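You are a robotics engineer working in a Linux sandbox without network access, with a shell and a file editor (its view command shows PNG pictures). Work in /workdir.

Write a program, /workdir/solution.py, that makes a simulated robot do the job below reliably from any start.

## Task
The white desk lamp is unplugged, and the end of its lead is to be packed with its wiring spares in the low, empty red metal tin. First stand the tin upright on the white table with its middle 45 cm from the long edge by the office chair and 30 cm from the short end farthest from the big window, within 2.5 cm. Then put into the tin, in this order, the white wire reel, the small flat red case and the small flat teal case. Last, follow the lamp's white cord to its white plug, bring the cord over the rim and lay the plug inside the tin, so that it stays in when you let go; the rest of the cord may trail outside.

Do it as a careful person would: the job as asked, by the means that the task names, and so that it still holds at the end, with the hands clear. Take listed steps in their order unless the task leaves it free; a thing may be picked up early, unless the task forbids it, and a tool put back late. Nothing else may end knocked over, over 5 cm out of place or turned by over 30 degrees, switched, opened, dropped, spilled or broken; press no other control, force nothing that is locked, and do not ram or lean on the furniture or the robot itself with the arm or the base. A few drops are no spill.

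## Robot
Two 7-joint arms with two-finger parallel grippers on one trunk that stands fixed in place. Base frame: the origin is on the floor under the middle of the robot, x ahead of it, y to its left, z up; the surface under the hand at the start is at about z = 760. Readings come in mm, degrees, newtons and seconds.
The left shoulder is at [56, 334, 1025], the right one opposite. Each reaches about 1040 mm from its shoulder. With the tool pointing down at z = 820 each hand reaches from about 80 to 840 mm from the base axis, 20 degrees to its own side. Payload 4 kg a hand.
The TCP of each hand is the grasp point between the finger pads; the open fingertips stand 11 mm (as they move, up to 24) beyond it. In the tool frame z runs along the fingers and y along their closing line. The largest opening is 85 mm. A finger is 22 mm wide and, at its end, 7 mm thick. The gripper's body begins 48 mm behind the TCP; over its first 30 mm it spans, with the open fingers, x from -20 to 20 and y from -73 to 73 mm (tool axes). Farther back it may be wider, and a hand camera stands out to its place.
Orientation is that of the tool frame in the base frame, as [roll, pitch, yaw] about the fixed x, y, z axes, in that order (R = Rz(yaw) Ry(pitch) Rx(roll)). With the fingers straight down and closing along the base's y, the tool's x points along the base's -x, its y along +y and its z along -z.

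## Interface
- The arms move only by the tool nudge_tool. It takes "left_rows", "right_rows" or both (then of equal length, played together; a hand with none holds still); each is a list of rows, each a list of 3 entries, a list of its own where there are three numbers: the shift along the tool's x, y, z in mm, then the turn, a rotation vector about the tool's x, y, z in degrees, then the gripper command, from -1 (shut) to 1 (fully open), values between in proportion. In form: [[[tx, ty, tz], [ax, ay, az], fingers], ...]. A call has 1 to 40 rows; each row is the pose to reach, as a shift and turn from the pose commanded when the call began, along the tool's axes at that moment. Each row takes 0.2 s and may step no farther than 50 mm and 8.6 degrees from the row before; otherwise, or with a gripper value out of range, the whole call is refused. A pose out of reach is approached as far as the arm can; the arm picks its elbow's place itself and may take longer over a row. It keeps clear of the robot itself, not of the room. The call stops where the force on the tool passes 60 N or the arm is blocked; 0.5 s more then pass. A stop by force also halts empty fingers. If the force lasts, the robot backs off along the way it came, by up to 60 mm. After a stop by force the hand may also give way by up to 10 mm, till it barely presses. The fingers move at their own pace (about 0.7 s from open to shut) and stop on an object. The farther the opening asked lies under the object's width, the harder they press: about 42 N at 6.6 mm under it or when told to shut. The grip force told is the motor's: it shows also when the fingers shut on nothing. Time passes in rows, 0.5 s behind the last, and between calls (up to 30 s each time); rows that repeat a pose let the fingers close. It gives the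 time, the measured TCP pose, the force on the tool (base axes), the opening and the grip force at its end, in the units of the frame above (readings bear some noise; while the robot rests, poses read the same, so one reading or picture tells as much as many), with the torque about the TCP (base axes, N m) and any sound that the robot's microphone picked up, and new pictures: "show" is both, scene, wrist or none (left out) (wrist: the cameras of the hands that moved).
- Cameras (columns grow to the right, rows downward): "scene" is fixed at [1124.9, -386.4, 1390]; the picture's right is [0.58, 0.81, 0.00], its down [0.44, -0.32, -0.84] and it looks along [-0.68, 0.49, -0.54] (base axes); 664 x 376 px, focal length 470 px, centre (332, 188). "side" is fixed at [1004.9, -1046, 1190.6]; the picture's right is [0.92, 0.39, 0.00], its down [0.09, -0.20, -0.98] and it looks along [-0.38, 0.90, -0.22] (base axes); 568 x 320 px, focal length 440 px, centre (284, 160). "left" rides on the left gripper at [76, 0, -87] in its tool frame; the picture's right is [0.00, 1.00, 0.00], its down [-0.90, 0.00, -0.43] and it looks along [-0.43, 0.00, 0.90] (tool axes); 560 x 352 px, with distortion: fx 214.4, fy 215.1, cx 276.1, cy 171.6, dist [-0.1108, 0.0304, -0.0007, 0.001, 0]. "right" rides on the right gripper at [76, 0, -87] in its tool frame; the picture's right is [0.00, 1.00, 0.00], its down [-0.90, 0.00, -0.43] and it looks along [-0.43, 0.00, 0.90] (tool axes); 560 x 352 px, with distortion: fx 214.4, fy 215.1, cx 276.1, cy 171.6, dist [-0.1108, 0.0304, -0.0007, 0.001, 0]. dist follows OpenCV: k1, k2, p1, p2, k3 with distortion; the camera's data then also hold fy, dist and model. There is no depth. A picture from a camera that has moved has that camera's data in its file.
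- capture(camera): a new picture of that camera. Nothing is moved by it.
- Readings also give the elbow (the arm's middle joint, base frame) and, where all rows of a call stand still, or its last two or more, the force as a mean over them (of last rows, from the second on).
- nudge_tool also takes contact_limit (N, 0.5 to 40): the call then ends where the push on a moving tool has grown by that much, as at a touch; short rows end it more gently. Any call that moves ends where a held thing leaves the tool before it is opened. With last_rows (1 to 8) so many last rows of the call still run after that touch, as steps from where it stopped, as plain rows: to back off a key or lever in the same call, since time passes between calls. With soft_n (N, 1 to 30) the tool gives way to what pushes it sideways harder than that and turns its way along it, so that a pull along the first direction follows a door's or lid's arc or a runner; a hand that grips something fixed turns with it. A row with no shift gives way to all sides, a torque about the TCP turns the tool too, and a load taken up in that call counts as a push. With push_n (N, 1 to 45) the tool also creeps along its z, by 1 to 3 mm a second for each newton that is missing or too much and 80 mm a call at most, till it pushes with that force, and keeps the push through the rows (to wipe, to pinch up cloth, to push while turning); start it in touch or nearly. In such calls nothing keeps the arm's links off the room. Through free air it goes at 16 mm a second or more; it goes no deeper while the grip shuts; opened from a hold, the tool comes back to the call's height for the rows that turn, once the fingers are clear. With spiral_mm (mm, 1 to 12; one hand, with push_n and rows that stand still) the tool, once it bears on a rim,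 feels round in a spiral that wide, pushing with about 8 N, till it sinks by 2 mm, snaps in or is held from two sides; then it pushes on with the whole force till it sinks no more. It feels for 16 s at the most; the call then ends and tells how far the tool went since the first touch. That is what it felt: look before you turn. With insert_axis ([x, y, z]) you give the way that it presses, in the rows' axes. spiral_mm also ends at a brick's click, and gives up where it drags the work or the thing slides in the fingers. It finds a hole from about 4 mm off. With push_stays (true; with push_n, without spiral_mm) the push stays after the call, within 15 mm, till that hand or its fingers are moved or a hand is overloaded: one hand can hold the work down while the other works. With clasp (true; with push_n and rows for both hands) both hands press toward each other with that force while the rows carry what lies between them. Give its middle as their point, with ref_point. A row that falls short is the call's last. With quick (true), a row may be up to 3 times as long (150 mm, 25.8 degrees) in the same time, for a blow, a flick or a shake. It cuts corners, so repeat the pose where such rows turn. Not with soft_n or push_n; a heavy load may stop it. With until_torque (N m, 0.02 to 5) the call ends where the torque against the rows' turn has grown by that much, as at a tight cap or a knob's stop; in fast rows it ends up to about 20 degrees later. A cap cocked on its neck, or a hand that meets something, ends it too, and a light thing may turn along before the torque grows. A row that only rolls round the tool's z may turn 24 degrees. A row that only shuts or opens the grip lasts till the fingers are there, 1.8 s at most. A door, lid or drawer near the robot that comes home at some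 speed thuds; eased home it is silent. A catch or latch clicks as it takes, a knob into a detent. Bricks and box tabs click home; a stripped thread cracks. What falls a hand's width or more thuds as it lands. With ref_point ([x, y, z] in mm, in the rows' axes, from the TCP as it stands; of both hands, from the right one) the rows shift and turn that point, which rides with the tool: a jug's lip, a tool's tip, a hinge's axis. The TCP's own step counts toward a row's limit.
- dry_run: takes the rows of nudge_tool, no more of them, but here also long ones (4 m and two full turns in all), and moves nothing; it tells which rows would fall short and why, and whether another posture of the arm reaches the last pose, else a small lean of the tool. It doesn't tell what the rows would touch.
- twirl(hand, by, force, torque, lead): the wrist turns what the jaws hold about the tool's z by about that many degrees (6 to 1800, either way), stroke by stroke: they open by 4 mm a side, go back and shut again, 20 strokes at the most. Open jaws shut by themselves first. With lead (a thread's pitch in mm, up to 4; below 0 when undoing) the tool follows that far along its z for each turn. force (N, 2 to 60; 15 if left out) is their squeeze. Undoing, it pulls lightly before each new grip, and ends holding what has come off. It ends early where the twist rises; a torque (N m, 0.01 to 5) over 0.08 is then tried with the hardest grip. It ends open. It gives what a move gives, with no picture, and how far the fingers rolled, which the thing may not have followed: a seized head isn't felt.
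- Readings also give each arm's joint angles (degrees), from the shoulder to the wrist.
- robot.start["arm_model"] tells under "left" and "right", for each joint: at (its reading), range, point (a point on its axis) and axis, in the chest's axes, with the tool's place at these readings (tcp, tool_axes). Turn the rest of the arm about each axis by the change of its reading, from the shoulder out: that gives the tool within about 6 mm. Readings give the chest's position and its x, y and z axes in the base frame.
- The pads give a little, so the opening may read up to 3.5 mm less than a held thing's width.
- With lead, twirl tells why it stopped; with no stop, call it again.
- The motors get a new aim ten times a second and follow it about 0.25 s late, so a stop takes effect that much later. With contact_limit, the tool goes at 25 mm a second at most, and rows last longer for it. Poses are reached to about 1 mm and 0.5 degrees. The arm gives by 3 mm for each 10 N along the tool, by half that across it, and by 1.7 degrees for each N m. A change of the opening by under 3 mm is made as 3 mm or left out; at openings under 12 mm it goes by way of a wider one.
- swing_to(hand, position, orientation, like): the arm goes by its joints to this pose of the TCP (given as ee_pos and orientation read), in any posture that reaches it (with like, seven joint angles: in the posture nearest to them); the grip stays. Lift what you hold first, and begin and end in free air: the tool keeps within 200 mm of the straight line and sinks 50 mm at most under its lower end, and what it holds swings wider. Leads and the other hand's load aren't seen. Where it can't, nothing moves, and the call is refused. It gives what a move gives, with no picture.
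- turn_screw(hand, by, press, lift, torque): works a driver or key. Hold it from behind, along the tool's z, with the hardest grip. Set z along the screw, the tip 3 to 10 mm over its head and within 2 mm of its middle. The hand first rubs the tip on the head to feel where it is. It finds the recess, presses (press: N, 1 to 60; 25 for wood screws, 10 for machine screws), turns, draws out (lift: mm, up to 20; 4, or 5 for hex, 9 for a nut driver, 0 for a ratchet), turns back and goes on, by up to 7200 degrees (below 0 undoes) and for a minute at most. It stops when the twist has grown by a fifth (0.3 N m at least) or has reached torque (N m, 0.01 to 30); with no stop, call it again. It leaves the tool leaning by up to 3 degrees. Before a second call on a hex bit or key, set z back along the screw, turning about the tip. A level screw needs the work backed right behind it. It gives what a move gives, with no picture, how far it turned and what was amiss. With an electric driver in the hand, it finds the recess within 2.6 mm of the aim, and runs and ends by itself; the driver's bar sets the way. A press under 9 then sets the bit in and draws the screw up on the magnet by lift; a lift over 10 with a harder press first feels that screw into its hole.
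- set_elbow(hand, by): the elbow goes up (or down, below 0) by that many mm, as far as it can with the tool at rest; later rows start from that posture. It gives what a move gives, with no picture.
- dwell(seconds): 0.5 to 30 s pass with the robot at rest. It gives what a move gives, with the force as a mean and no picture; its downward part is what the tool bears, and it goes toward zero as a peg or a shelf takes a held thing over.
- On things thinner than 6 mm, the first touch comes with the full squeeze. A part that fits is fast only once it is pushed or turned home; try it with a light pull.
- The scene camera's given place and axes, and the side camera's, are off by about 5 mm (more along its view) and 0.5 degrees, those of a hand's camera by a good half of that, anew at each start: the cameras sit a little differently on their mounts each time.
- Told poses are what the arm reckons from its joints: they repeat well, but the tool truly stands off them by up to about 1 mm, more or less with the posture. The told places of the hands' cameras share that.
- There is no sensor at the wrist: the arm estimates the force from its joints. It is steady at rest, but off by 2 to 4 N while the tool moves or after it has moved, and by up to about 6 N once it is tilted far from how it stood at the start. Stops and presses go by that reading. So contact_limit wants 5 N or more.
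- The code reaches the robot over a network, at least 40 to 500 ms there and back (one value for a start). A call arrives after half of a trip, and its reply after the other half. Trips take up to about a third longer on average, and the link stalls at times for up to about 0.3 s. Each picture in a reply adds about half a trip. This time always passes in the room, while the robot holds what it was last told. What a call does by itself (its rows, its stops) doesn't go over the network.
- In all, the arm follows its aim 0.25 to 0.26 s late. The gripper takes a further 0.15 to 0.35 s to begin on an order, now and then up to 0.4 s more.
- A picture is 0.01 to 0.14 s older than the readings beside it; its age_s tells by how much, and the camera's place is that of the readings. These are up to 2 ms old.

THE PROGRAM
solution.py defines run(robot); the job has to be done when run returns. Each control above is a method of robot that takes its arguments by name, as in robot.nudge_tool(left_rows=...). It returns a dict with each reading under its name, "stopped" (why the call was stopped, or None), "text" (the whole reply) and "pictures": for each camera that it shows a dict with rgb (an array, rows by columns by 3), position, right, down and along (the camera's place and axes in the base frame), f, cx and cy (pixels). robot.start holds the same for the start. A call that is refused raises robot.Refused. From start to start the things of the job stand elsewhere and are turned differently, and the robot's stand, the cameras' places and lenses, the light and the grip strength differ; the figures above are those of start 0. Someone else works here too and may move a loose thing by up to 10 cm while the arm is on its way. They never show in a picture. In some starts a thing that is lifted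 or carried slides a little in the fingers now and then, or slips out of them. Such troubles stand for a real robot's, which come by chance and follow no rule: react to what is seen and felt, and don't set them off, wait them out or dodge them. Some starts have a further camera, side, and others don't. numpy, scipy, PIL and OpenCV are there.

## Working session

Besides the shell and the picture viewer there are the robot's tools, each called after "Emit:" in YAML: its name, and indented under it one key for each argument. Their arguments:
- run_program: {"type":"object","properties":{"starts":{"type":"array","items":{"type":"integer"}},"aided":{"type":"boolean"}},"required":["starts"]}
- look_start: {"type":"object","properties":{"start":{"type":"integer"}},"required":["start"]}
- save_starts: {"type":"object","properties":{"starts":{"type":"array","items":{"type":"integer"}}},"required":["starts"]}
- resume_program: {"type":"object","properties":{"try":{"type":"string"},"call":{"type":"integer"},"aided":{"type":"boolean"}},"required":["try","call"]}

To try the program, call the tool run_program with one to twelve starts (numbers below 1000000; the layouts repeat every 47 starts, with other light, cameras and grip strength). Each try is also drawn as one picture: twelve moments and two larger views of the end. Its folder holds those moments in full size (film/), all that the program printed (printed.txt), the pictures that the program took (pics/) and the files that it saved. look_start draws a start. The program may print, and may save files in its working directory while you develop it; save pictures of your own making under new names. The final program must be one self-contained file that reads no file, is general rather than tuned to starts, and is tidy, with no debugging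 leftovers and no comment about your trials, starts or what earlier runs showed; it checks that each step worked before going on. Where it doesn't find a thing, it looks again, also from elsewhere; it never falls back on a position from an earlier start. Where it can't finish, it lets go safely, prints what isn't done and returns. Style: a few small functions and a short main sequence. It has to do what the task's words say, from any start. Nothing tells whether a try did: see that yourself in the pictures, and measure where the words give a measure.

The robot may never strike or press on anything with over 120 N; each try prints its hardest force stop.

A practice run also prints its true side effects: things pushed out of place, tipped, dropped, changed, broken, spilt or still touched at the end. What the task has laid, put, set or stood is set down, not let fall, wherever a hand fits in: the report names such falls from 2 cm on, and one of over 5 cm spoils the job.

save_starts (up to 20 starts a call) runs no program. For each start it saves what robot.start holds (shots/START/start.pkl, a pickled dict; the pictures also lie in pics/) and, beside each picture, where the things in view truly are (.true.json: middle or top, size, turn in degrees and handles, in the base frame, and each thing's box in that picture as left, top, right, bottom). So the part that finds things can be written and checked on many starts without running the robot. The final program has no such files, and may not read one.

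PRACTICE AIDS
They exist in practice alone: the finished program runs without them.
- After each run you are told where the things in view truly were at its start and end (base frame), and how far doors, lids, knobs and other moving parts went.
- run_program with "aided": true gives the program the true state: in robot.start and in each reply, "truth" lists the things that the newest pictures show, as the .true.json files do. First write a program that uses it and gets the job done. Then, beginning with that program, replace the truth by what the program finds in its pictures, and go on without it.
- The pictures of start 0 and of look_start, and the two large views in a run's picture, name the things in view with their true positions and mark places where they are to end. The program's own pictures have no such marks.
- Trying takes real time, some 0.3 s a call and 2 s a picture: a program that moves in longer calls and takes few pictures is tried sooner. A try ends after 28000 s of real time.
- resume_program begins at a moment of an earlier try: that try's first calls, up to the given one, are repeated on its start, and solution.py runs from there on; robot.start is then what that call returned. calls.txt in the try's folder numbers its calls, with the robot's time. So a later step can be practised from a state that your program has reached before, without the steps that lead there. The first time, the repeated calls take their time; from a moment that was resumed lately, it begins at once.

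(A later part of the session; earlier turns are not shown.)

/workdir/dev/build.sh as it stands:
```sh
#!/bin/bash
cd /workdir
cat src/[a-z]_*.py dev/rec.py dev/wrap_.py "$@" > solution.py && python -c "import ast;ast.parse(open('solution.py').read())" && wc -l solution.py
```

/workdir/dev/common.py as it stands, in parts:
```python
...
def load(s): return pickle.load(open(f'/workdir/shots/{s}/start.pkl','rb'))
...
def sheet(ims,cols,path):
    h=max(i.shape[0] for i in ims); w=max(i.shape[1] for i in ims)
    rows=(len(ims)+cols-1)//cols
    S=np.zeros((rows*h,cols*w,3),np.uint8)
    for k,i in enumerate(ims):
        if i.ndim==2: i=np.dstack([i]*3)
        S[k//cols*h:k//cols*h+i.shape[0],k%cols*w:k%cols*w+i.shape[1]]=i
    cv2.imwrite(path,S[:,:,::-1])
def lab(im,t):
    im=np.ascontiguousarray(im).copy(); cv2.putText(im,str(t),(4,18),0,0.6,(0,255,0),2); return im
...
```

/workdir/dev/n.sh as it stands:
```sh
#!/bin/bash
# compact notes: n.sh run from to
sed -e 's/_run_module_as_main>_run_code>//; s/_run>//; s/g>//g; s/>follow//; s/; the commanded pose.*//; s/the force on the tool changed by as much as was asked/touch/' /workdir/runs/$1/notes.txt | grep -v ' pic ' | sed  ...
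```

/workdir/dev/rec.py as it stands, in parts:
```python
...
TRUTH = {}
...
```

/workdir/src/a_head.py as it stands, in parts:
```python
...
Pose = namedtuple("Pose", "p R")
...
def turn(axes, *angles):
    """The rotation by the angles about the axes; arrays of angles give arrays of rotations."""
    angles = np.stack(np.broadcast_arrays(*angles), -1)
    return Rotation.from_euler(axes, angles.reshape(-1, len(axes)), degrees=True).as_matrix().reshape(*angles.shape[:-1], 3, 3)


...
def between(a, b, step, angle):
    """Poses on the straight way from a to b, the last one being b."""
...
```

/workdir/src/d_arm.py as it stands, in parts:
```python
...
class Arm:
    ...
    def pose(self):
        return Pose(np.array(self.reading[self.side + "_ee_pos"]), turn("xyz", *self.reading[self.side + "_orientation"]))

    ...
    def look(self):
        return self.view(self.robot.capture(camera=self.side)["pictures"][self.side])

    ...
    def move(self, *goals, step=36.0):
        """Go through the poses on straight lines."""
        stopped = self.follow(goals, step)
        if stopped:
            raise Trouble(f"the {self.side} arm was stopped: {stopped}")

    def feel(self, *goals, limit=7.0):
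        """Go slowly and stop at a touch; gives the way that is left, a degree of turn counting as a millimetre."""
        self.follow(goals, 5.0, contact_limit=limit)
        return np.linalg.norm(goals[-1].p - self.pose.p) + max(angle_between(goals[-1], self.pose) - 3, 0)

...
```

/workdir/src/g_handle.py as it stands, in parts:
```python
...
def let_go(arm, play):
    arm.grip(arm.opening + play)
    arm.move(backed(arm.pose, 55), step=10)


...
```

View /workdir/tmp/a.png

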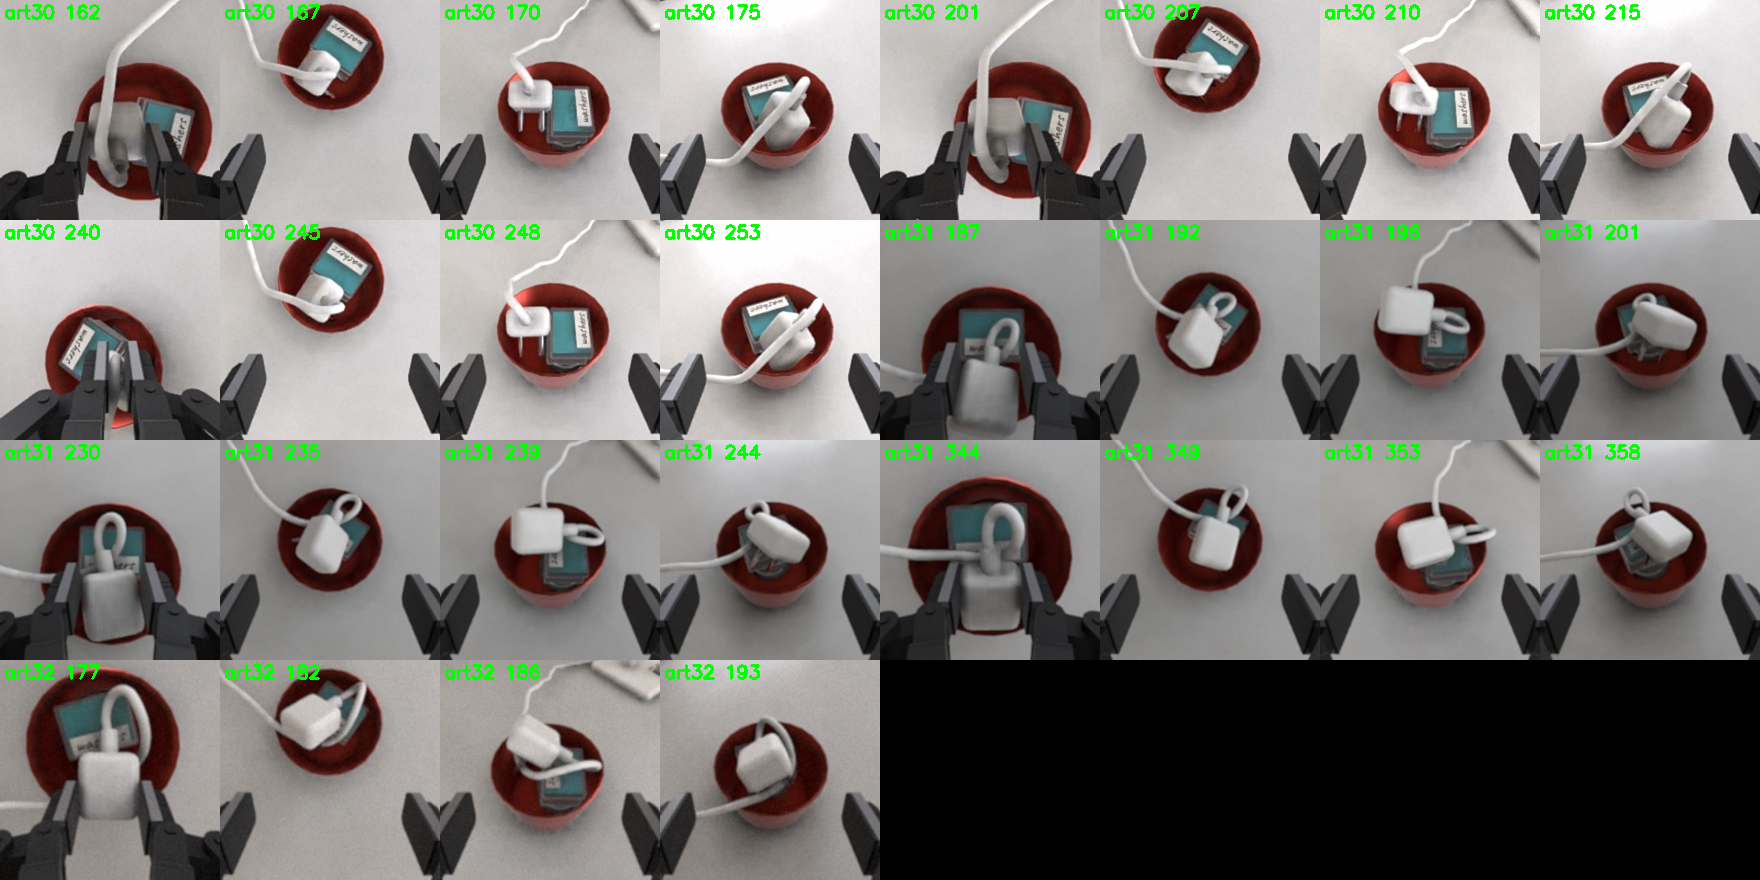

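View /workdir/runs/016_start32/film.png

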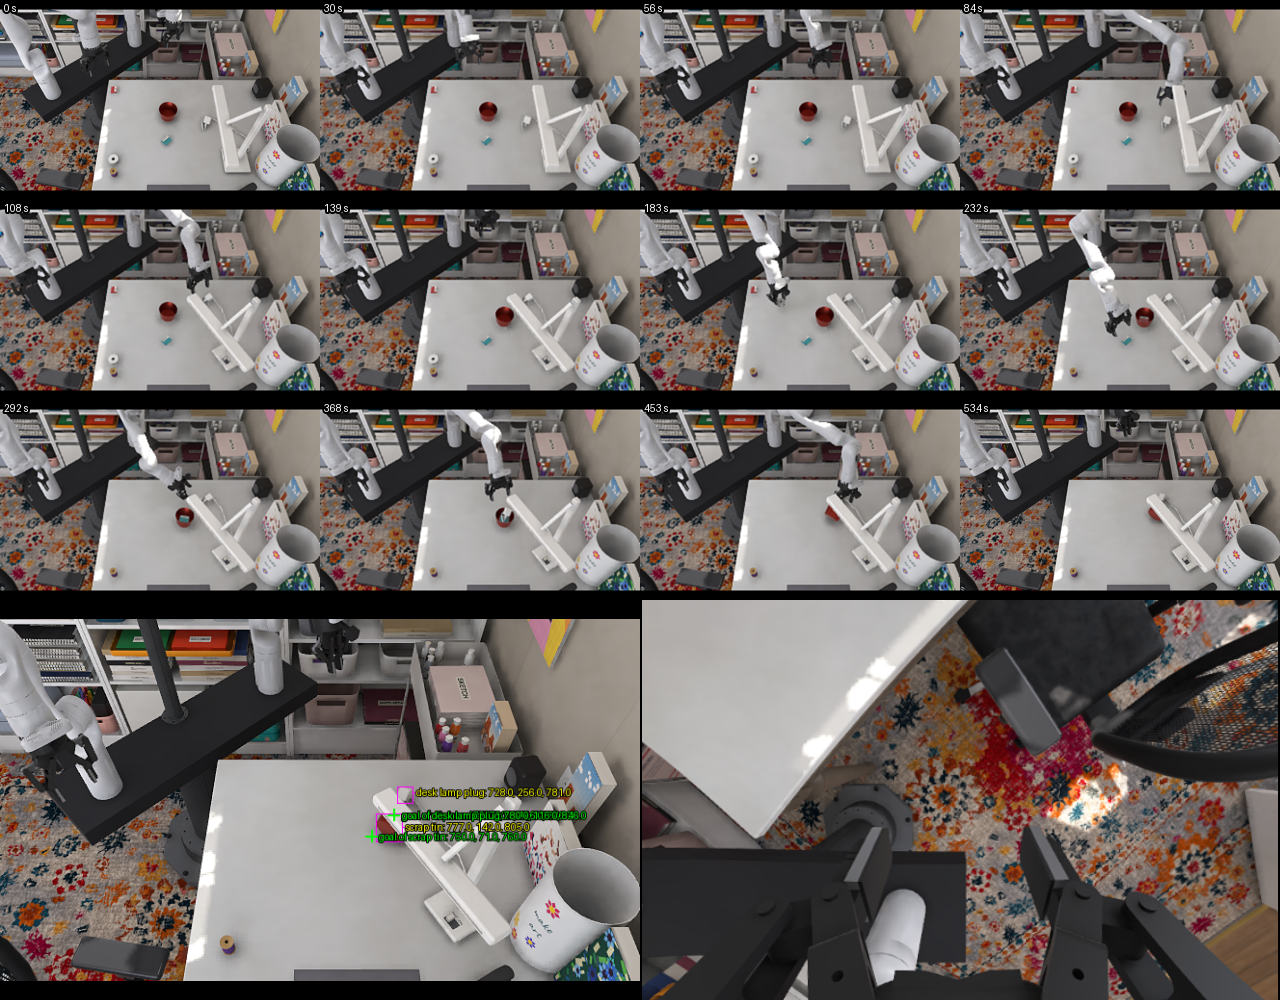

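```bash
cd /workdir; ls runs/016_start32/film; dev/n.sh 016_start32 | sed -n 1,75p | cut -c1-230
```

```text
00_0s.png
01_30s.png
02_56s.png
03_84s.png
04_108s.png
05_139s.png
06_183s.png
07_232s.png
08_292s.png
09_368s.png
10_453s.png
11_534s.png
1 _run_code>attempt>survey>swing_home r t 7.4 [340.2, -439.8, 1099.3] [179.8, -15.0, -0.1] F [0.2, -0.2, -0.4] w 85.1 0.0 [-8, -13, 16, 109, -2, 69, 24] 1436  
2 _run_code>attempt>survey>swing_home l t 16.8 [429.6, 259.9, 1079.8] [-179.7, -15.1, -0.3] F [-1.6, 0.0, -0.3] w 85.1 0.0 [-1, -1, -14, 103, 4, 63, -14] 1445  
3 survey>search>look_at>travel>move l t 19.2 [430.8, 46.5, 1073.2] [179.6, -43.3, -37.0] F [-2.6, -2.0, -1.5] w 85.1 0.0 [13, -3, -23, 120, -7, 19, 7] 1445  
   fit tin 3 107 [666.2  31.6]
   fit reel 8 60 [ 460.2 -258.8]
   fit red case 3 61 [ 361.6 -191.1]
   fit teal case 1 66 [774.7 -89.8]
5 survey>search>look_at>travel>move l t 21.6 [496.7, -50.6, 1055.8] [-179.8, -25.2, -41.3] F [-1.0, -3.1, 0.5] w 85.1 0.1 [28, 22, -19, 85, 11, 50, -8] 1417  
6 survey>search>look_at>travel>move l t 23.3 [559.8, -145.9, 1033.8] [179.7, -47.3, -43.7] F [-2.5, -1.6, -2.8] w 85.1 0.1 [36, 28, -11, 93, 20, 14, -17] 1399  
   fit reel 8 106 [ 659.8 -351.1]
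   fit red case 3 50 [ 517.9 -329.7]
8 survey>search>look_at>travel>move l t 25.8 [595.0, 9.6, 1015.8] [179.9, -25.4, -31.3] F [-2.2, -1.0, -1.7] w 85.1 0.0 [21, 29, -16, 81, 11, 46, -8] 1395  
9 survey>search>look_at>travel>move l t 27.6 [630.9, 165.2, 998.7] [179.8, -47.6, -16.2] F [-1.0, -0.6, -1.7] w 85.1 0.0 [15, 19, -1, 114, 16, -1, -16] 1423  
   fit red case 2 20 [ 720.6 -458.9]
11 survey>search>look_at>travel>move l t 30.0 [468.4, 94.6, 982.7] [-179.7, -25.1, -30.2] F [-0.3, -1.3, -0.2] w 85.1 0.0 [14, 12, -19, 112, 9, 31, -8] 1437  
12 survey>search>look_at>travel>move l t 32.0 [305.2, 23.7, 967.9] [180.0, -37.2, -51.6] F [-1.8, -1.5, -1.9] w 85.1 0.2 [16, 0, -34, 138, -10, 6, 11] 1446  
   fit red case 3 90 [313.3 -64.8]
14 survey>cord_views>look_at>travel>move l t 35.2 [546.4, 179.8, 952.0] [179.7, -24.9, -17.2] F [-2.4, -1.5, -1.4] w 85.1 0.1 [9, 18, -10, 110, 7, 28, -6] 1424  
15 survey>cord_views>look_at>travel>move l t 37.6 [787.4, 333.0, 939.4] [-179.7, -53.4, -0.5] F [-2.4, -1.5, -0.9] w 85.1 0.1 [0, 39, 1, 98, 7, -10, -7] 1353  
17 survey>cord_views>look_at>travel>move l t 40.7 [739.0, 199.8, 971.0] [-179.9, -25.0, -11.1] F [-0.5, -0.3, -1.0] w 85.1 0.2 [7, 39, -7, 70, 6, 46, -4] 1352  
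18 survey>cord_views>look_at>travel>move l t 42.6 [689.1, 65.8, 1004.9] [-179.8, -31.6, -23.2] F [-1.5, -0.6, -0.7] w 85.1 0.0 [17, 33, -9, 78, 9, 38, -6] 1378  
20 survey>cord_views>look_at>travel>move l t 45.5 [578.0, 112.7, 1004.4] [179.7, -31.5, -23.0] F [-0.2, -1.1, -0.6] w 85.1 0.0 [14, 18, -11, 102, 7, 29, -5] 1425  
21 survey>cord_views>look_at>travel>move l t 46.7 [556.4, 170.0, 980.4] [179.8, -25.2, -17.9] F [-1.1, -0.3, -1.0] w 85.1 0.1 [10, 18, -9, 105, 5, 33, -4] 1426  
22 survey>cord_views>look_at>travel>move l t 48.5 [533.6, 228.7, 955.5] [-179.4, -45.6, -12.9] F [-1.2, -1.4, -1.5] w 85.1 0.1 [18, 12, 7, 135, 8, -13, -8] 1436  
survey plug [315.5 568.4  28.8] 218.3
>> stand_tin
24 fresh_pluinspect_plulook_at>travel>move l t 55.9 [590.1, 210.1, 946.8] [179.8, -25.0, -13.0] F [-1.3, -1.4, -0.5] w 85.1 0.2 [3, 23, -12, 104, 10, 29, -8] 1412  
25 fresh_pluinspect_plulook_at>travel>move l t 57.2 [647.9, 191.8, 939.8] [179.9, -33.3, -13.5] F [-2.4, -0.8, 0.7] w 85.1 0.0 [7, 28, -9, 102, 13, 17, -11] 1398  
26 fresh_pluinspect_plulook_at>travel>move l t 59.5 [765.9, 165.7, 885.0] [-179.9, -33.8, -13.5] F [-1.2, -1.8, -1.0] w 85.1 0.1 [9, 45, -8, 80, 13, 21, -10] 1322  
28 fresh_pluinspect_plulook_at>travel>move l t 62.8 [765.9, 164.1, 899.7] [-179.9, -33.8, -13.5] F [-0.8, -0.5, -0.5] w 85.1 0.2 [9, 44, -8, 80, 13, 23, -10] 1328  
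29 fresh_pluinspect_plulook_at>travel>move l t 65.1 [740.9, 83.2, 849.5] [-179.8, -47.4, 31.4] F [-0.8, 0.1, -1.1] w 85.1 0.2 [58, 65, 48, 70, 3, 37, -74] 1196  
30 stand_tin>clear_goal>fresh_pluinspect_plulook_at>travel>raise_elbow l t 67.7 [741.0, 83.0, 849.8] [-179.9, -47.3, 31.3] F [0.2, -0.6, -1.7] w 85.1 0.0 [45, 59, 17, 69, 44, 44, -100] 1242  
31 fresh_pluinspect_plulook_at>travel>move l t 68.7 [740.9, 83.1, 824.3] [-179.9, -47.8, 31.4] F [0.6, 0.7, -1.4] w 85.1 0.0 [46, 61, 18, 70, 45, 42, -103] 1226  
33 fresh_pluinspect_plulook_at>travel>move l t 70.4 [740.9, 83.6, 849.7] [-179.8, -47.7, 31.2] F [-0.7, 0.0, -2.0] w 85.1 0.0 [46, 59, 18, 69, 44, 44, -100] 1242  
34 fresh_pluinspect_plulook_at>travel>move l t 72.9 [754.7, 157.6, 845.4] [-179.9, -25.1, -14.0] F [-0.8, -0.9, -1.0] w 85.1 0.0 [0, 54, -29, 72, 39, 37, -26] 1278  
35 fresh_pluinspect_plulook_at>travel>move l t 74.9 [767.4, 231.9, 840.3] [179.8, -39.4, -48.1] F [-0.8, -2.5, -0.9] w 85.1 0.0 [-31, 69, -61, 75, 41, 33, 28] 1183  
36 stand_tin>clear_goal>fresh_pluinspect_plulook_at>travel>raise_elbow l t 79.1 [768.0, 232.4, 840.2] [179.5, -39.4, -47.8] F [-2.4, -1.5, -1.3] w 85.1 0.0 [-10, 54, -9, 76, -45, 35, 88] 1275  
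   plug [314.  568.3  26.8] boot -23.8 pitch -24.4 roll -3.4 up 0.9 score 221.3
>> fetch_plug
>> plan_move plug
   plan ('left', 60, 7.7, [199.0, 629.0, 27.0], 'mark', -39.3) side askew 0 tip -10,-0 tilt 24 lean -1 twist 45 gap 26 strain 12
38 fetch_plutake>travel>move l t 83.7 [818.6, 182.8, 863.3] [-178.8, -23.5, -57.5] F [-1.4, -1.8, -0.3] w 85.1 0.1 [6, 64, 8, 37, -28, 66, 62] 1206  
confirm_plug 2.4 [1.8 2.3 0. ]
40 stand_tin>clear_goal>fetch_plutake>grip l t 85.8 [819.2, 181.9, 863.7] [-178.8, -23.7, -57.5] F [-1.4, -1.8, -0.2] w 60.4 0.1 [6, 64, 8, 37, -28, 66, 62] 1206  
41 clear_goal>fetch_plutake>move l t 86.9 [824.0, 175.3, 841.8] [-179.3, -24.3, -57.3] F [-1.2, -1.8, -1.1] w 60.4 0.0 [6, 67, 7, 36, -28, 65, 62] 1191  
42 clear_goal>fetch_plutake>feel l t 89.6 [834.9, 161.2, 804.4] [-179.4, -23.9, -56.9] F [-1.9, -1.2, -0.9] w 60.4 0.1 [7, 72, 7, 31, -28, 64, 61] 1156  
44 stand_tin>clear_goal>fetch_plutake>grip l t 92.3 [835.1, 161.3, 804.8] [-179.4, -24.0, -56.9] F [-1.5, -1.4, 0.2] w 36.1 35.2 [7, 72, 7, 31, -28, 64, 61] 1156  
45 clear_goal>fetch_plutake>move l t 93.9 [835.0, 161.2, 833.4] [-179.4, -23.9, -56.8] F [-0.4, -2.0, -2.7] w 36.1 36.4 [7, 70, 8, 29, -27, 67, 59] 1166  
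46 fetch_pluset_down>travel>move l t 95.8 [717.3, 187.2, 850.6] [-179.2, -23.7, -57.1] F [0.6, -1.7, -2.1] w 36.1 36.1 [7, 49, 6, 72, -32, 48, 73] 1298  
47 fetch_pluset_down>travel>move l t 97.6 [800.1, 287.5, 829.7] [-179.4, -23.6, -68.8] F [-0.8, -0.6, -1.2] w 36.1 36.2 [-5, 68, 4, 35, -27, 72, 82] 1183  
48 clear_goal>fetch_pluset_down>feel l t 100.1 [801.7, 286.9, 804.8] [-179.2, -24.0, -68.9] F [-2.2, -0.4, -0.4] w 36.1 35.9 [-5, 69, 3, 36, -28, 69, 84] 1173 stopped in row 7 (left hand): touch
49 clear_goal>fetch_pluset_down>let_go>grip l t 101.8 [800.8, 287.2, 804.9] [-179.2, -24.0, -68.9] F [-1.5, -0.6, -0.7] w 54.0 0.1 [-5, 69, 3, 37, -28, 69, 84] 1174  
50 fetch_pluset_down>let_go>move l t 103.8 [792.0, 307.7, 855.1] [-179.2, -24.1, -68.9] F [-1.3, -0.9, -0.9] w 54.0 0.0 [-7, 65, 2, 37, -27, 73, 84] 1203  
51 clear_goal>goal_is_bare>look_at>travel>move l t 105.1 [792.0, 307.9, 900.2] [-179.2, -24.0, -68.9] F [-1.0, -1.6, -0.5] w 85.1 0.0 [-7, 63, 3, 32, -26, 79, 81] 1214  
52 clear_goal>goal_is_bare>look_at>travel>move l t 108.5 [729.8, 206.1, 902.2] [-179.8, -25.4, -11.4] F [-0.9, 0.5, -1.2] w 85.1 0.0 [24, 42, 25, 80, -29, 37, 22] 1333  
53 clear_goal>goal_is_bare>look_at>travel>move l t 110.8 [670.4, 102.7, 908.9] [179.8, -45.4, -20.3] F [-2.2, -1.2, -2.1] w 85.1 0.0 [13, 35, -11, 107, -35, -9, 38] 1371  
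   fit tin 1 119 [661.6  32. ]
bare [2.] 0.6
>> plan_move tin
   plan ('left', 34, 0.0, [300.0, 450.0, 0.0], 'mark', 21.7) 
55 stand_tin>take>travel>move l t 113.9 [612.3, -7.0, 900.7] [-170.6, -14.8, -32.6] F [-0.2, -0.8, 0.1] w 85.1 0.0 [55, 46, 37, 74, -21, 52, 11] 1313  
56 stand_tin>take>travel>move l t 115.0 [612.4, -6.7, 881.1] [-170.6, -14.8, -32.1] F [-0.3, -1.0, -0.6] w 85.1 0.0 [55, 48, 36, 75, -22, 50, 11] 1306  
   fit tin 1 118 [664.   31.6]
58 attempt>stand_tin>take>grip l t 117.3 [612.9, -7.2, 881.2] [-170.6, -14.9, -32.1] F [-1.1, -0.9, -0.6] w 34.6 0.0 [55, 48, 36, 75, -22, 50, 11] 1306  
59 attempt>stand_tin>take>move l t 119.0 [621.2, -7.8, 859.5] [-170.9, -14.7, -32.4] F [-0.4, -1.8, -1.4] w 34.6 0.1 [53, 50, 34, 74, -22, 48, 12] 1294  
60 attempt>stand_tin>take>feel l t 121.6 [634.1, -7.0, 818.6] [-170.9, -14.6, -32.4] F [0.0, -1.0, 0.4] w 34.6 0.1 [51, 54, 32, 74, -24, 44, 13] 1270  
   fit tin 1 117 [663.6  31.5]
62 attempt>stand_tin>take>grip l t 123.8 [634.2, -7.8, 818.5] [-171.0, -14.6, -32.4] F [0.1, -1.2, 0.1] w 5.7 34.4 [51, 54, 32, 74, -24, 44, 13] 1270  
63 attempt>stand_tin>take>move l t 125.4 [633.5, -7.8, 849.0] [-170.9, -14.7, -32.4] F [-1.0, -1.1, -0.4] w 5.7 33.7 [52, 52, 35, 72, -24, 48, 13] 1282  
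64 stand_tin>set_down>travel>move l t 126.8 [732.9, 26.9, 843.9] [-170.4, -14.8, -17.7] F [-0.3, -0.2, -1.0] w 5.7 33.3 [42, 64, 38, 47, -25, 63, -1] 1208  
65 attempt>stand_tin>set_down>feel l t 128.8 [732.3, 27.3, 818.3] [-170.8, -14.8, -17.1] F [-2.1, 0.1, 3.8] w 5.7 33.7 [42, 65, 37, 48, -25, 60, -2] 1199  
66 attempt>stand_tin>set_down>let_go>grip l t 130.8 [732.2, 27.3, 818.2] [-170.8, -14.8, -17.1] F [-0.9, -0.2, -0.8] w 23.9 0.0 [42, 65, 37, 48, -25, 60, -2] 1199  
67 stand_tin>set_down>let_go>move l t 132.8 [715.7, 23.2, 866.9] [-170.8, -14.7, -17.1] F [-0.4, -1.0, -0.8] w 23.9 0.1 [43, 60, 38, 50, -23, 63, -2] 1230  
>> check_tin
68 check_tin>look_at>travel>move l t 135.1 [686.4, 96.4, 904.3] [-179.9, -25.6, -20.8] F [-0.6, -2.3, -1.9] w 84.7 0.0 [35, 41, 26, 83, -30, 36, 23] 1341  
```

```bash
cd /workdir/dev; python - <<'E'
import cv2, numpy as np
d='/workdir/runs/016_start32/film/'
ims=[cv2.imread(d+n) for n in ('00_0s.png','03_84s.png','04_108s.png','05_139s.png')]
print(ims[0].shape)
cv2.imwrite('/workdir/tmp/a.png',np.vstack([np.hstack(ims[:2]),np.hstack(ims[2:])]))
E
cp /workdir/tmp/a.png /workdir/tmp/b.png; python show.py 3 016_start32:27,37,39,43,54,70 ; cat show.py
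```

```text
(400, 640, 3)
import sys,pickle,glob
from common import *
ims=[]
for a in sys.argv[2:]:
    run,ns=a.split(':'); L={n:(w,o) for n,w,o in pickle.load(open(glob.glob(f'/workdir/runs/{run}')[0]+'/log.pkl','rb'))}
    for n in ns.split(','):
        n=list(L)[int(n)] if int(n)<0 else int(n)
        for k,p in L[n][1]['pictures'].items():
            ims.append(lab(p['rgb'],f'{run[-7:]} {n} {k}'))
sheet(ims,int(sys.argv[1]),'/workdir/tmp/a.png')Traceback (most recent call last):
  File "/workdir/dev/show.py", line 8, in <module>
    for k,p in L[n][1]['pictures'].items():
               ~^^^
KeyError: 70
```

View /workdir/tmp/b.png

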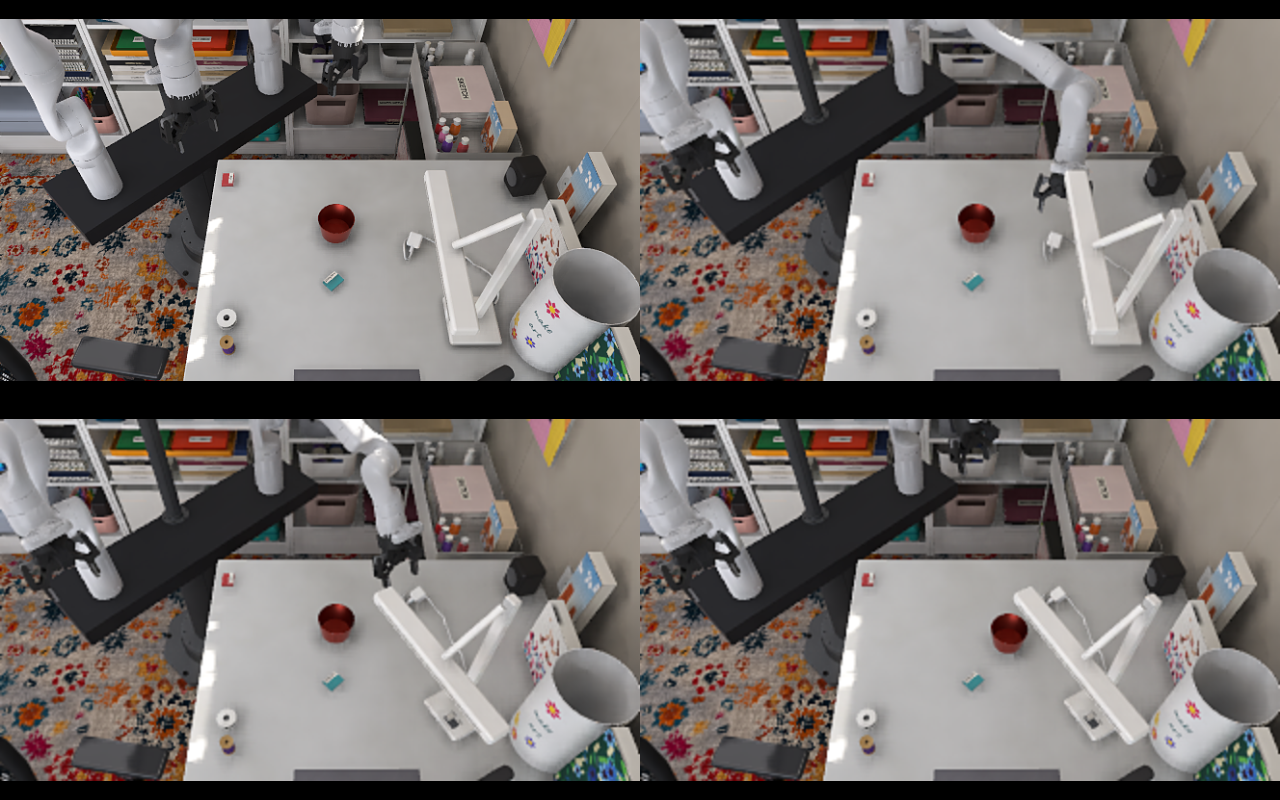

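View /workdir/tmp/a.png

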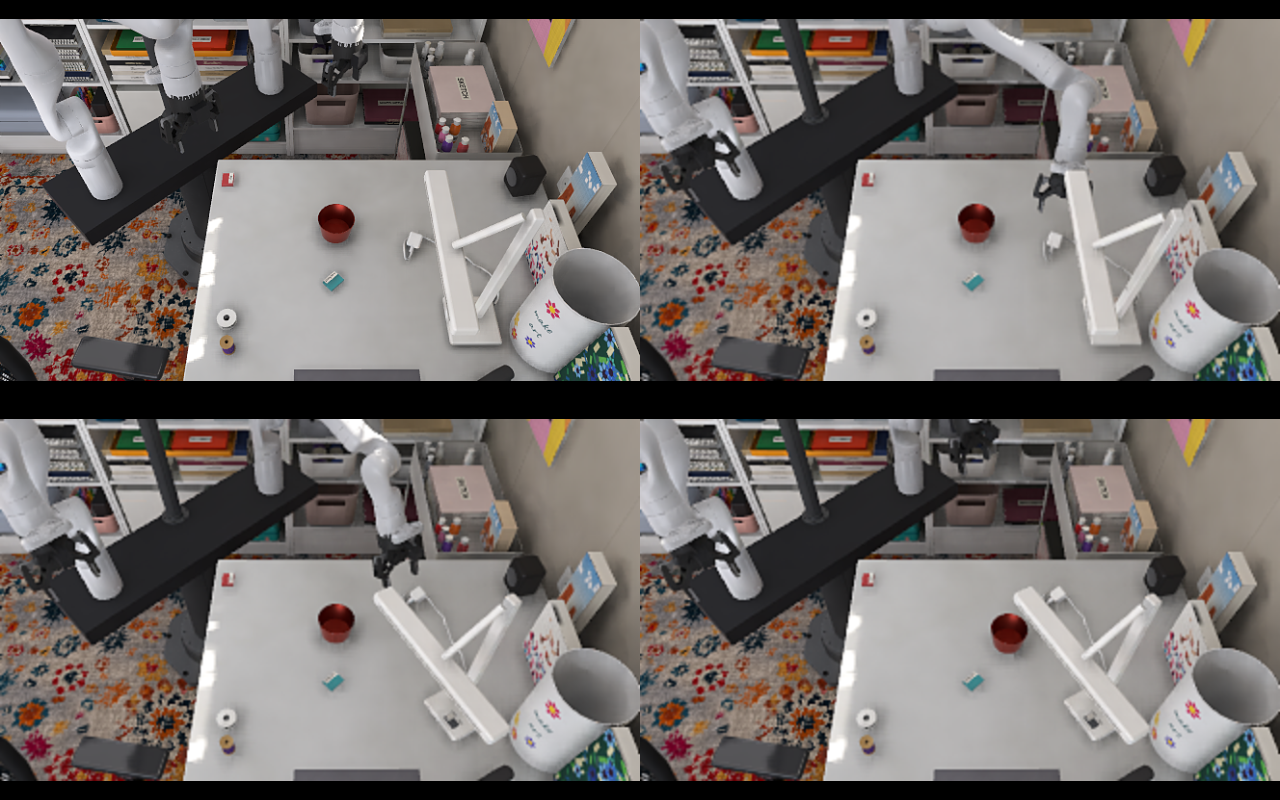

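```bash
cd /workdir; cat dev/res2.py; ls shots | head -30; python - <<'E'
import json,glob
f=sorted(glob.glob('/workdir/shots/0/pics/*scene*.true.json'))[0]
j=json.load(open(f)); 
for t in (j if isinstance(j,list) else j.get('things',j)): print(str(t)[:200])
E
sed -n 44,56p runs/016_start32/calls.txt | cut -c1-200
```

```text
def RESUME(robot):
    arm = Arm(robot, "left"); arm.asked = 0
    def tell(tag):
        arm.look(); print(tag, *[(n, TRUTH[n]["centre"], TRUTH[n].get("yaw"), TRUTH[n].get("tilt")) for n in TRUTH if n in ("tin", "plug") or n == "desk lamp"], np.round(arm.reading["left_ft_force"], 1))
    p0 = arm.pose; d = unit((p0.p - [1097, 162, 0]) * [1, 1, 0]); tell("start")
    for far in (20, 40, 55):
        arm.move(shifted(p0, far * d), step=6); arm.play([arm.pose] * 5); tell(far)
    arm.move(p0, step=8); tell("back")
    arm.feel(shifted(p0, [-2.5, 2.5, -54])); tell("down")
    arm.move(shifted(arm.pose, 1.5 * UP)); arm.grip(arm.opening + 8); tell("open"); arm.play([arm.pose] * 5); tell("1 s")
    arm.move(backed(arm.pose, 55), step=10); tell("up"); robot.dwell(seconds=10); tell("10 s")
0
1
10
11
12
13
14
15
16
17
18
19
2
3
4
5
6
7
8
9
{'name': 'scrap tin', 'centre': [631.0, 145.0, 790.0], 'size': [100.0, 98.0, 60.0], 'yaw': 52.0, 'tilt': 0, 'foot_top_z': [760.0, 820.0], 'box': [383, 226, 435, 279]}
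{'name': 'art table top', 'top': [1082.0, -403.0, 760.0], 'size': [1760.0, 540.0], 'yaw': -45.0}
{'name': 'wire reel', 'centre': [684.0, 42.0, 770.0], 'size': [48.0, 48.0, 20.0], 'yaw': -140.0, 'tilt': 0, 'foot_top_z': [760.0, 780.0], 'box': [372, 285, 399, 312]}
{'name': 'clip case', 'centre': [596.0, -146.0, 767.0], 'size': [50.0, 38.0, 14.0], 'yaw': -53.0, 'tilt': 0, 'foot_top_z': [760.0, 774.0], 'box': [254, 302, 286, 331]}
{'name': 'washer case', 'centre': [544.0, -192.0, 767.0], 'size': [50.0, 38.0, 14.0], 'yaw': 102.0, 'tilt': 0, 'foot_top_z': [760.0, 774.0], 'box': [216, 295, 251, 325]}
{'name': 'desk lamp plug', 'centre': [845.0, 105.0, 780.0], 'size': [36.0, 40.0, 43.0], 'yaw': 176.0, 'tilt': 21, 'foot_top_z': [753.0, 807.0], 'box': [467, 319, 499, 351]}
{'name': 'thread spool', 'centre': [714.0, -318.0, 782.0], 'size': [32.0, 30.0, 45.0], 'yaw': -45.0, 'tilt': 0, 'foot_top_z': [760.0, 805.0]}
44 92.3 s nudge_tool
45 93.9 s nudge_tool
46 95.8 s nudge_tool
47 97.6 s nudge_tool
48 100.1 s nudge_tool
49 101.8 s nudge_tool
50 103.8 s nudge_tool
51 105.1 s nudge_tool
52 108.5 s nudge_tool
53 110.8 s nudge_tool
54 111.1 s capture
55 113.9 s nudge_tool
56 115.0 s nudge_tool
```

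```bash
cd /workdir; cat > dev/res3.py <<'E'
def RESUME(robot):
    arm = Arm(robot, "left"); arm.asked = 0
    def P(p, o): return Pose(np.array(p, float), turn("xyz", *o))
    def snap(): robot.capture(camera="scene")
    snap()
    arm.move(P([717.3, 187.2, 850.6], [-179.2, -23.7, -57.1])); snap()
    arm.move(P([800.1, 287.5, 829.7], [-179.4, -23.6, -68.8])); snap()
    arm.feel(P([801.7, 286.9, 800], [-179.2, -24.0, -68.9])); let_go(arm, 18); snap()
    arm.asked = 85
    arm.move(P([792.0, 307.9, 900.2], [-179.2, -24.0, -68.9])); snap()
    arm.move(P([729.8, 206.1, 902.2], [-179.8, -25.4, -11.4])); snap()
E
dev/build.sh dev/res3.py
```

```text
1463 solution.py
```

Emit:
resume_program:
  try: "016_start32"
  call: 45

```text
start 32: the program ran to its end; ended at 110 s after 13 calls; force stops 0; side effects: none; picture: runs/017_start32/film.png
truly, at the start (base frame, mm): scrap tin middle [661.0, 33.0, 790.0], turned 157.0 degrees; art table top top [1082.0, -474.0, 760.0], turned -45.0 degrees; wire reel middle [657.0, -347.0, 770.0], turned -141.0 degrees; clip case middle [310.0, -64.0, 767.0], turned 136.0 degrees; washer case middle [767.0, -87.0, 767.0], turned -91.0 degrees; desk lamp plug middle [842.0, 153.0, 779.0], turned 23.0 degrees
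truly, at the end (base frame, mm): scrap tin middle [661.0, 33.0, 790.0], turned 157.0 degrees; wire reel middle [657.0, -347.0, 770.0], turned -141.0 degrees; clip case middle [310.0, -64.0, 767.0], turned 136.0 degrees; washer case middle [767.0, -87.0, 767.0], turned -91.0 degrees; desk lamp plug middle [755.0, 285.0, 779.0], turned -18.0 degrees; desk lamp cord middle [846.0, 248.0, 768.0]; desk lamp middle [1044.0, 77.0, 980.0], turned -14.0 degrees; desk lamp head middle [982.0, -20.0, 1062.0], turned to -0.0 degrees (shut 0.0, open 70.0); desk lamp switch middle [1044.0, 38.0, 784.0], slid to 0.0 (shut 0.0, open 16.0); small speaker middle [940.0, 530.0, 815.0], turned -35.0 degrees; acrylic paint bottle middle [672.0, 559.0, 713.0], turned -58.0 degrees; box canvas middle [1124.0, 318.0, 860.0], turned -45.0 degrees; acrylic paint bottle middle [714.0, 587.0, 713.0], turned -74.0 degrees; acrylic paint bottle middle [640.0, 583.0, 713.0], turned -58.0 degrees; box canvas middle [1103.0, 438.0, 910.0], turned -45.0 degrees
truly, parts that move: desk lamp head turns from 0 (shut) to 70 (open) degrees: -0 at the start, -0 to -0 on the way, -0 at the end; desk lamp switch slides from 0 (shut) to 16 (open) mm: 0 at the start, 0 to 0 on the way, 0 at the end; stapler arm turns from 0 (shut) to 9 (open) degrees: -0 at the start, -0 to -0 on the way, -0 at the end
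```

```bash
cd /workdir/dev; cat ../runs/017_start32/notes.txt | cut -c1-200; python - <<'E'
import pickle
from common import *
L=pickle.load(open('/workdir/runs/017_start32/log.pkl','rb'))
ims=[lab(o['pictures']['scene']['rgb'],str(n)) for n,w,o in L if 'scene' in o['pictures']]
sheet(ims[-6:],3,'/workdir/tmp/a.png')
E
```

```text
0 _run_module_as_main>_run_code l t 93.9 [834.9, 161.3, 833.6] [-179.4, -23.9, -56.8] F [-0.4, -2.0, -2.7] w 36.1 35.8 [7, 70, 8, 29, -27, 67, 59] 1166  
1 pic ['scene'] _run_module_as_main>_run_code>RESUME>snap
2 _run_code>RESUME>move>follow l t 95.9 [717.1, 187.3, 851.8] [-178.9, -23.5, -57.1] F [0.1, -1.0, -1.9] w 36.1 35.5 [6, 49, 5, 72, -30, 47, 72] 1300  
3 pic ['scene'] _run_module_as_main>_run_code>RESUME>snap
4 _run_code>RESUME>move>follow l t 98.1 [800.5, 286.9, 829.3] [-179.6, -23.4, -68.7] F [-2.1, -1.0, -1.2] w 36.1 35.6 [-5, 68, 3, 34, -26, 72, 82] 1182  
5 pic ['scene'] _run_module_as_main>_run_code>RESUME>snap
6 _run_code>RESUME>feel>follow l t 100.5 [802.2, 287.0, 804.9] [-179.0, -24.4, -69.0] F [-3.1, -1.0, 5.0] w 36.1 36.2 [-6, 69, 2, 37, -27, 68, 84] 1174  
7 _run_code>RESUME>let_go>grip l t 102.7 [802.0, 287.3, 805.0] [-179.0, -24.4, -68.9] F [-2.9, -0.7, -0.2] w 54.0 0.2 [-6, 69, 2, 37, -27, 68, 84] 1174  
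8 RESUME>let_go>move>follow l t 104.6 [792.9, 307.7, 849.2] [-179.0, -24.4, -68.9] F [-1.4, -1.7, 0.1] w 54.0 0.0 [-8, 65, 1, 38, -26, 72, 84] 1201  
9 pic ['scene'] _run_module_as_main>_run_code>RESUME>snap
10 _run_code>RESUME>move>follow l t 106.2 [791.7, 307.5, 900.3] [-179.3, -23.9, -68.8] F [-2.1, -0.8, -1.4] w 85.1 0.1 [-8, 63, 2, 32, -25, 79, 80] 1214  
11 pic ['scene'] _run_module_as_main>_run_code>RESUME>snap
12 _run_code>RESUME>move>follow l t 109.2 [729.4, 206.9, 903.0] [-179.7, -25.7, -11.7] F [-0.1, -0.5, -1.2] w 85.1 0.0 [24, 42, 24, 80, -29, 37, 22] 1335  
13 pic ['scene'] _run_module_as_main>_run_code>RESUME>snap
```

View /workdir/tmp/a.png

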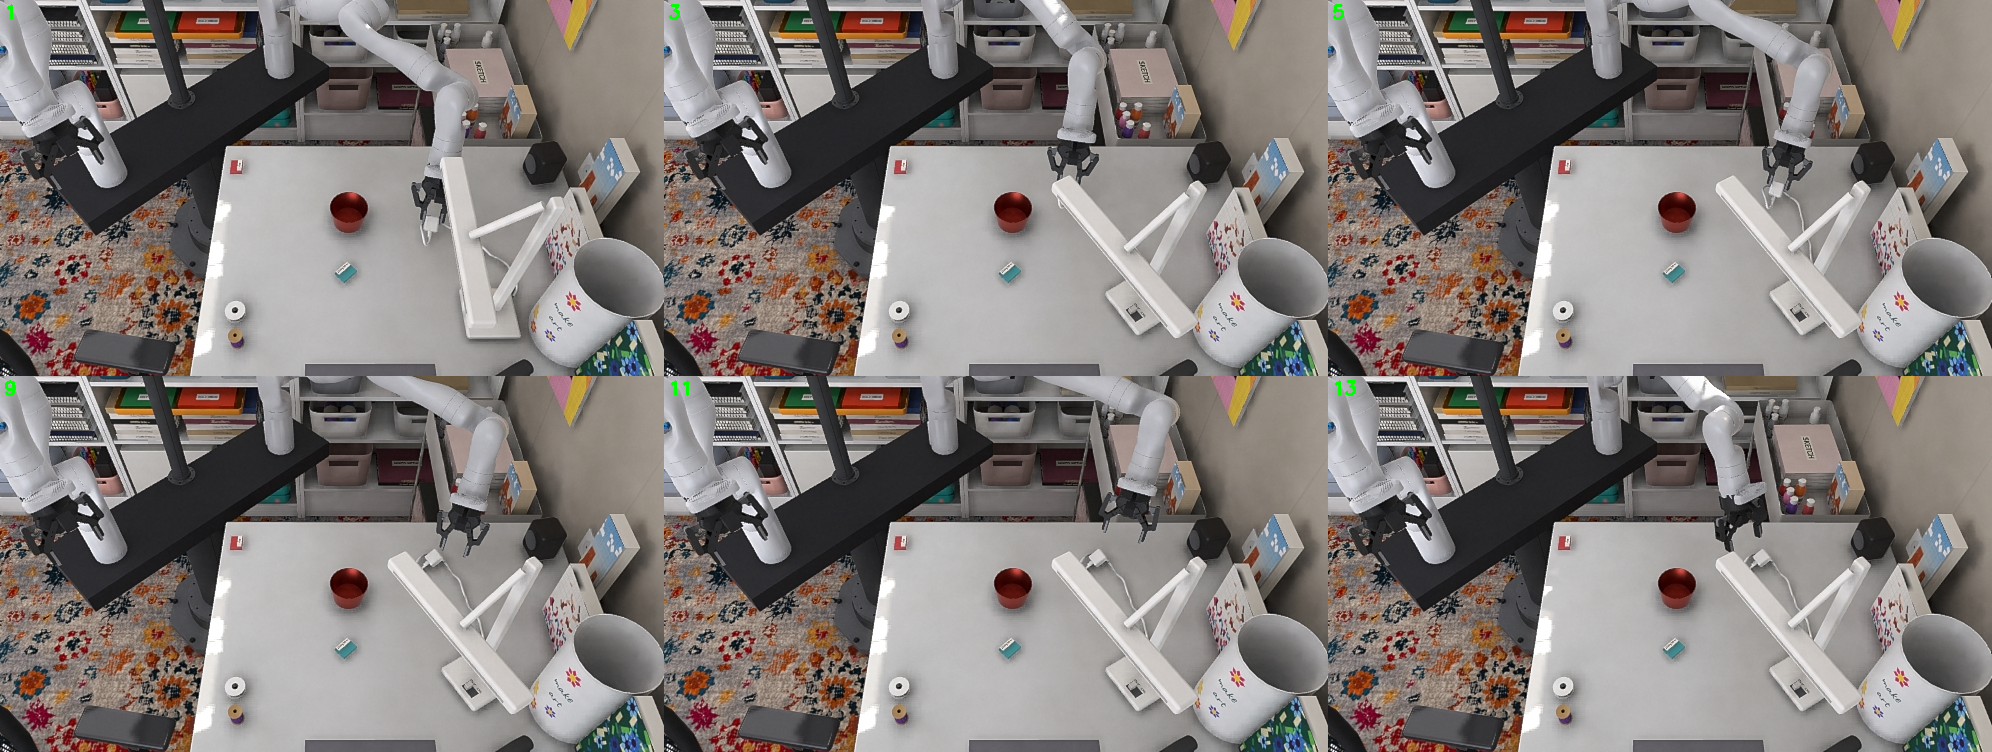

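```bash
cd /workdir; cat > dev/res3.py <<'E'
def RESUME(robot):
    arm = Arm(robot, "left"); arm.asked = 0
    def P(p, o): return Pose(np.array(p, float), turn("xyz", *o))
    def snap():
        robot.capture(camera="scene"); arm.look()
        print(arm.pose.p.round(), arm.reading["left_ft_force"], *[(n, TRUTH[n]["centre"], TRUTH[n].get("yaw")) for n in TRUTH if n in ("plug", "desk lamp", "desk lamp switch")])
    snap()
    for p in between(arm.pose, P([717.3, 187.2, 850.6], [-179.2, -23.7, -57.1]), 25, 10):
        arm.move(p); snap()
E
dev/build.sh dev/res3.py
```

```text
1461 solution.py
```

Emit:
resume_program:
  try: "016_start32"
  call: 45
  aided: true

```text
start 32: the program ran to its end; ended at 104 s after 17 calls; force stops 0; side effects: desk lamp plug is still touched; picture: runs/018_start32/film.png
truly, at the start (base frame, mm): scrap tin middle [661.0, 33.0, 790.0], turned 157.0 degrees; art table top top [1082.0, -474.0, 760.0], turned -45.0 degrees; wire reel middle [657.0, -347.0, 770.0], turned -141.0 degrees; clip case middle [310.0, -64.0, 767.0], turned 136.0 degrees; washer case middle [767.0, -87.0, 767.0], turned -91.0 degrees; desk lamp plug middle [842.0, 153.0, 779.0], turned 23.0 degrees
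truly, at the end (base frame, mm): scrap tin middle [661.0, 33.0, 790.0], turned 157.0 degrees; wire reel middle [657.0, -347.0, 770.0], turned -141.0 degrees; clip case middle [310.0, -64.0, 767.0], turned 136.0 degrees; washer case middle [767.0, -87.0, 767.0], turned -91.0 degrees; desk lamp plug middle [724.0, 178.0, 824.0], turned 32.0 degrees; desk lamp cord middle [832.0, 175.0, 796.0]; desk lamp middle [1044.0, 74.0, 980.0], turned -15.0 degrees; desk lamp switch middle [1044.0, 35.0, 784.0], slid to 0.0 (shut 0.0, open 16.0); desk lamp head middle [980.0, -23.0, 1062.0], turned to -0.0 degrees (shut 0.0, open 70.0); acrylic paint bottle middle [672.0, 559.0, 713.0], turned -58.0 degrees; small speaker middle [940.0, 530.0, 815.0], turned -35.0 degrees; acrylic paint bottle middle [714.0, 587.0, 713.0], turned -74.0 degrees; box canvas middle [1124.0, 318.0, 860.0], turned -45.0 degrees; acrylic paint bottle middle [640.0, 583.0, 713.0], turned -58.0 degrees
truly, parts that move: desk lamp head turns from 0 (shut) to 70 (open) degrees: -0 at the start, -0 to -0 on the way, -0 at the end; stapler arm turns from 0 (shut) to 9 (open) degrees: -0 at the start, -0 to -0 on the way, -0 at the end; desk lamp switch slides from 0 (shut) to 16 (open) mm: 0 at the start, 0 to 0 on the way, 0 at the end
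[835. 161. 834.] [-0.4, -2.0, -2.7] ('plug', [841.0, 151.0, 808.0], 33.0) ('desk lamp', [1082.0, 74.0, 980.0], -45.0)
[812. 166. 838.] [0.5, -1.3, -2.0] ('plug', [817.0, 156.0, 811.0], 33.0) ('desk lamp', [1082.0, 74.0, 980.0], -45.0)
[787. 171. 840.] [0.2, -0.6, -1.5] ('plug', [793.0, 162.0, 814.0], 33.0) ('desk lamp', [1074.0, 75.0, 980.0], -36.0)
[764. 177. 844.] [-0.4, -0.8, -1.4] ('plug', [771.0, 168.0, 818.0], 33.0) ('desk lamp', [1064.0, 73.0, 980.0], -29.0) ('desk lamp switch', [1054.0, 36.0, 784.0], None)
[741. 182. 848.] [0.2, -1.4, -1.1] ('plug', [747.0, 173.0, 822.0], 32.0) ('desk lamp', [1054.0, 73.0, 980.0], -22.0) ('desk lamp switch', [1049.0, 35.0, 784.0], None)
[717. 187. 851.] [0.5, -0.6, -2.2] ('plug', [724.0, 178.0, 824.0], 32.0) ('desk lamp', [1044.0, 74.0, 980.0], -15.0) ('desk lamp switch', [1044.0, 35.0, 784.0], None)
```

```bash
cd /workdir/dev; python show.py 3 016_start32:16,19,23,27,32,37; cp ../tmp/a.png ../tmp/b.png; python - <<'E'
import pickle
from common import *
L=pickle.load(open('/workdir/runs/018_start32/log.pkl','rb'))
ims=[lab(o['pictures']['left']['rgb'],str(n)) for n,w,o in L if 'left' in o['pictures']]
sheet(ims[-6:],3,'/workdir/tmp/a.png')
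E
```

```text
(no output)
```

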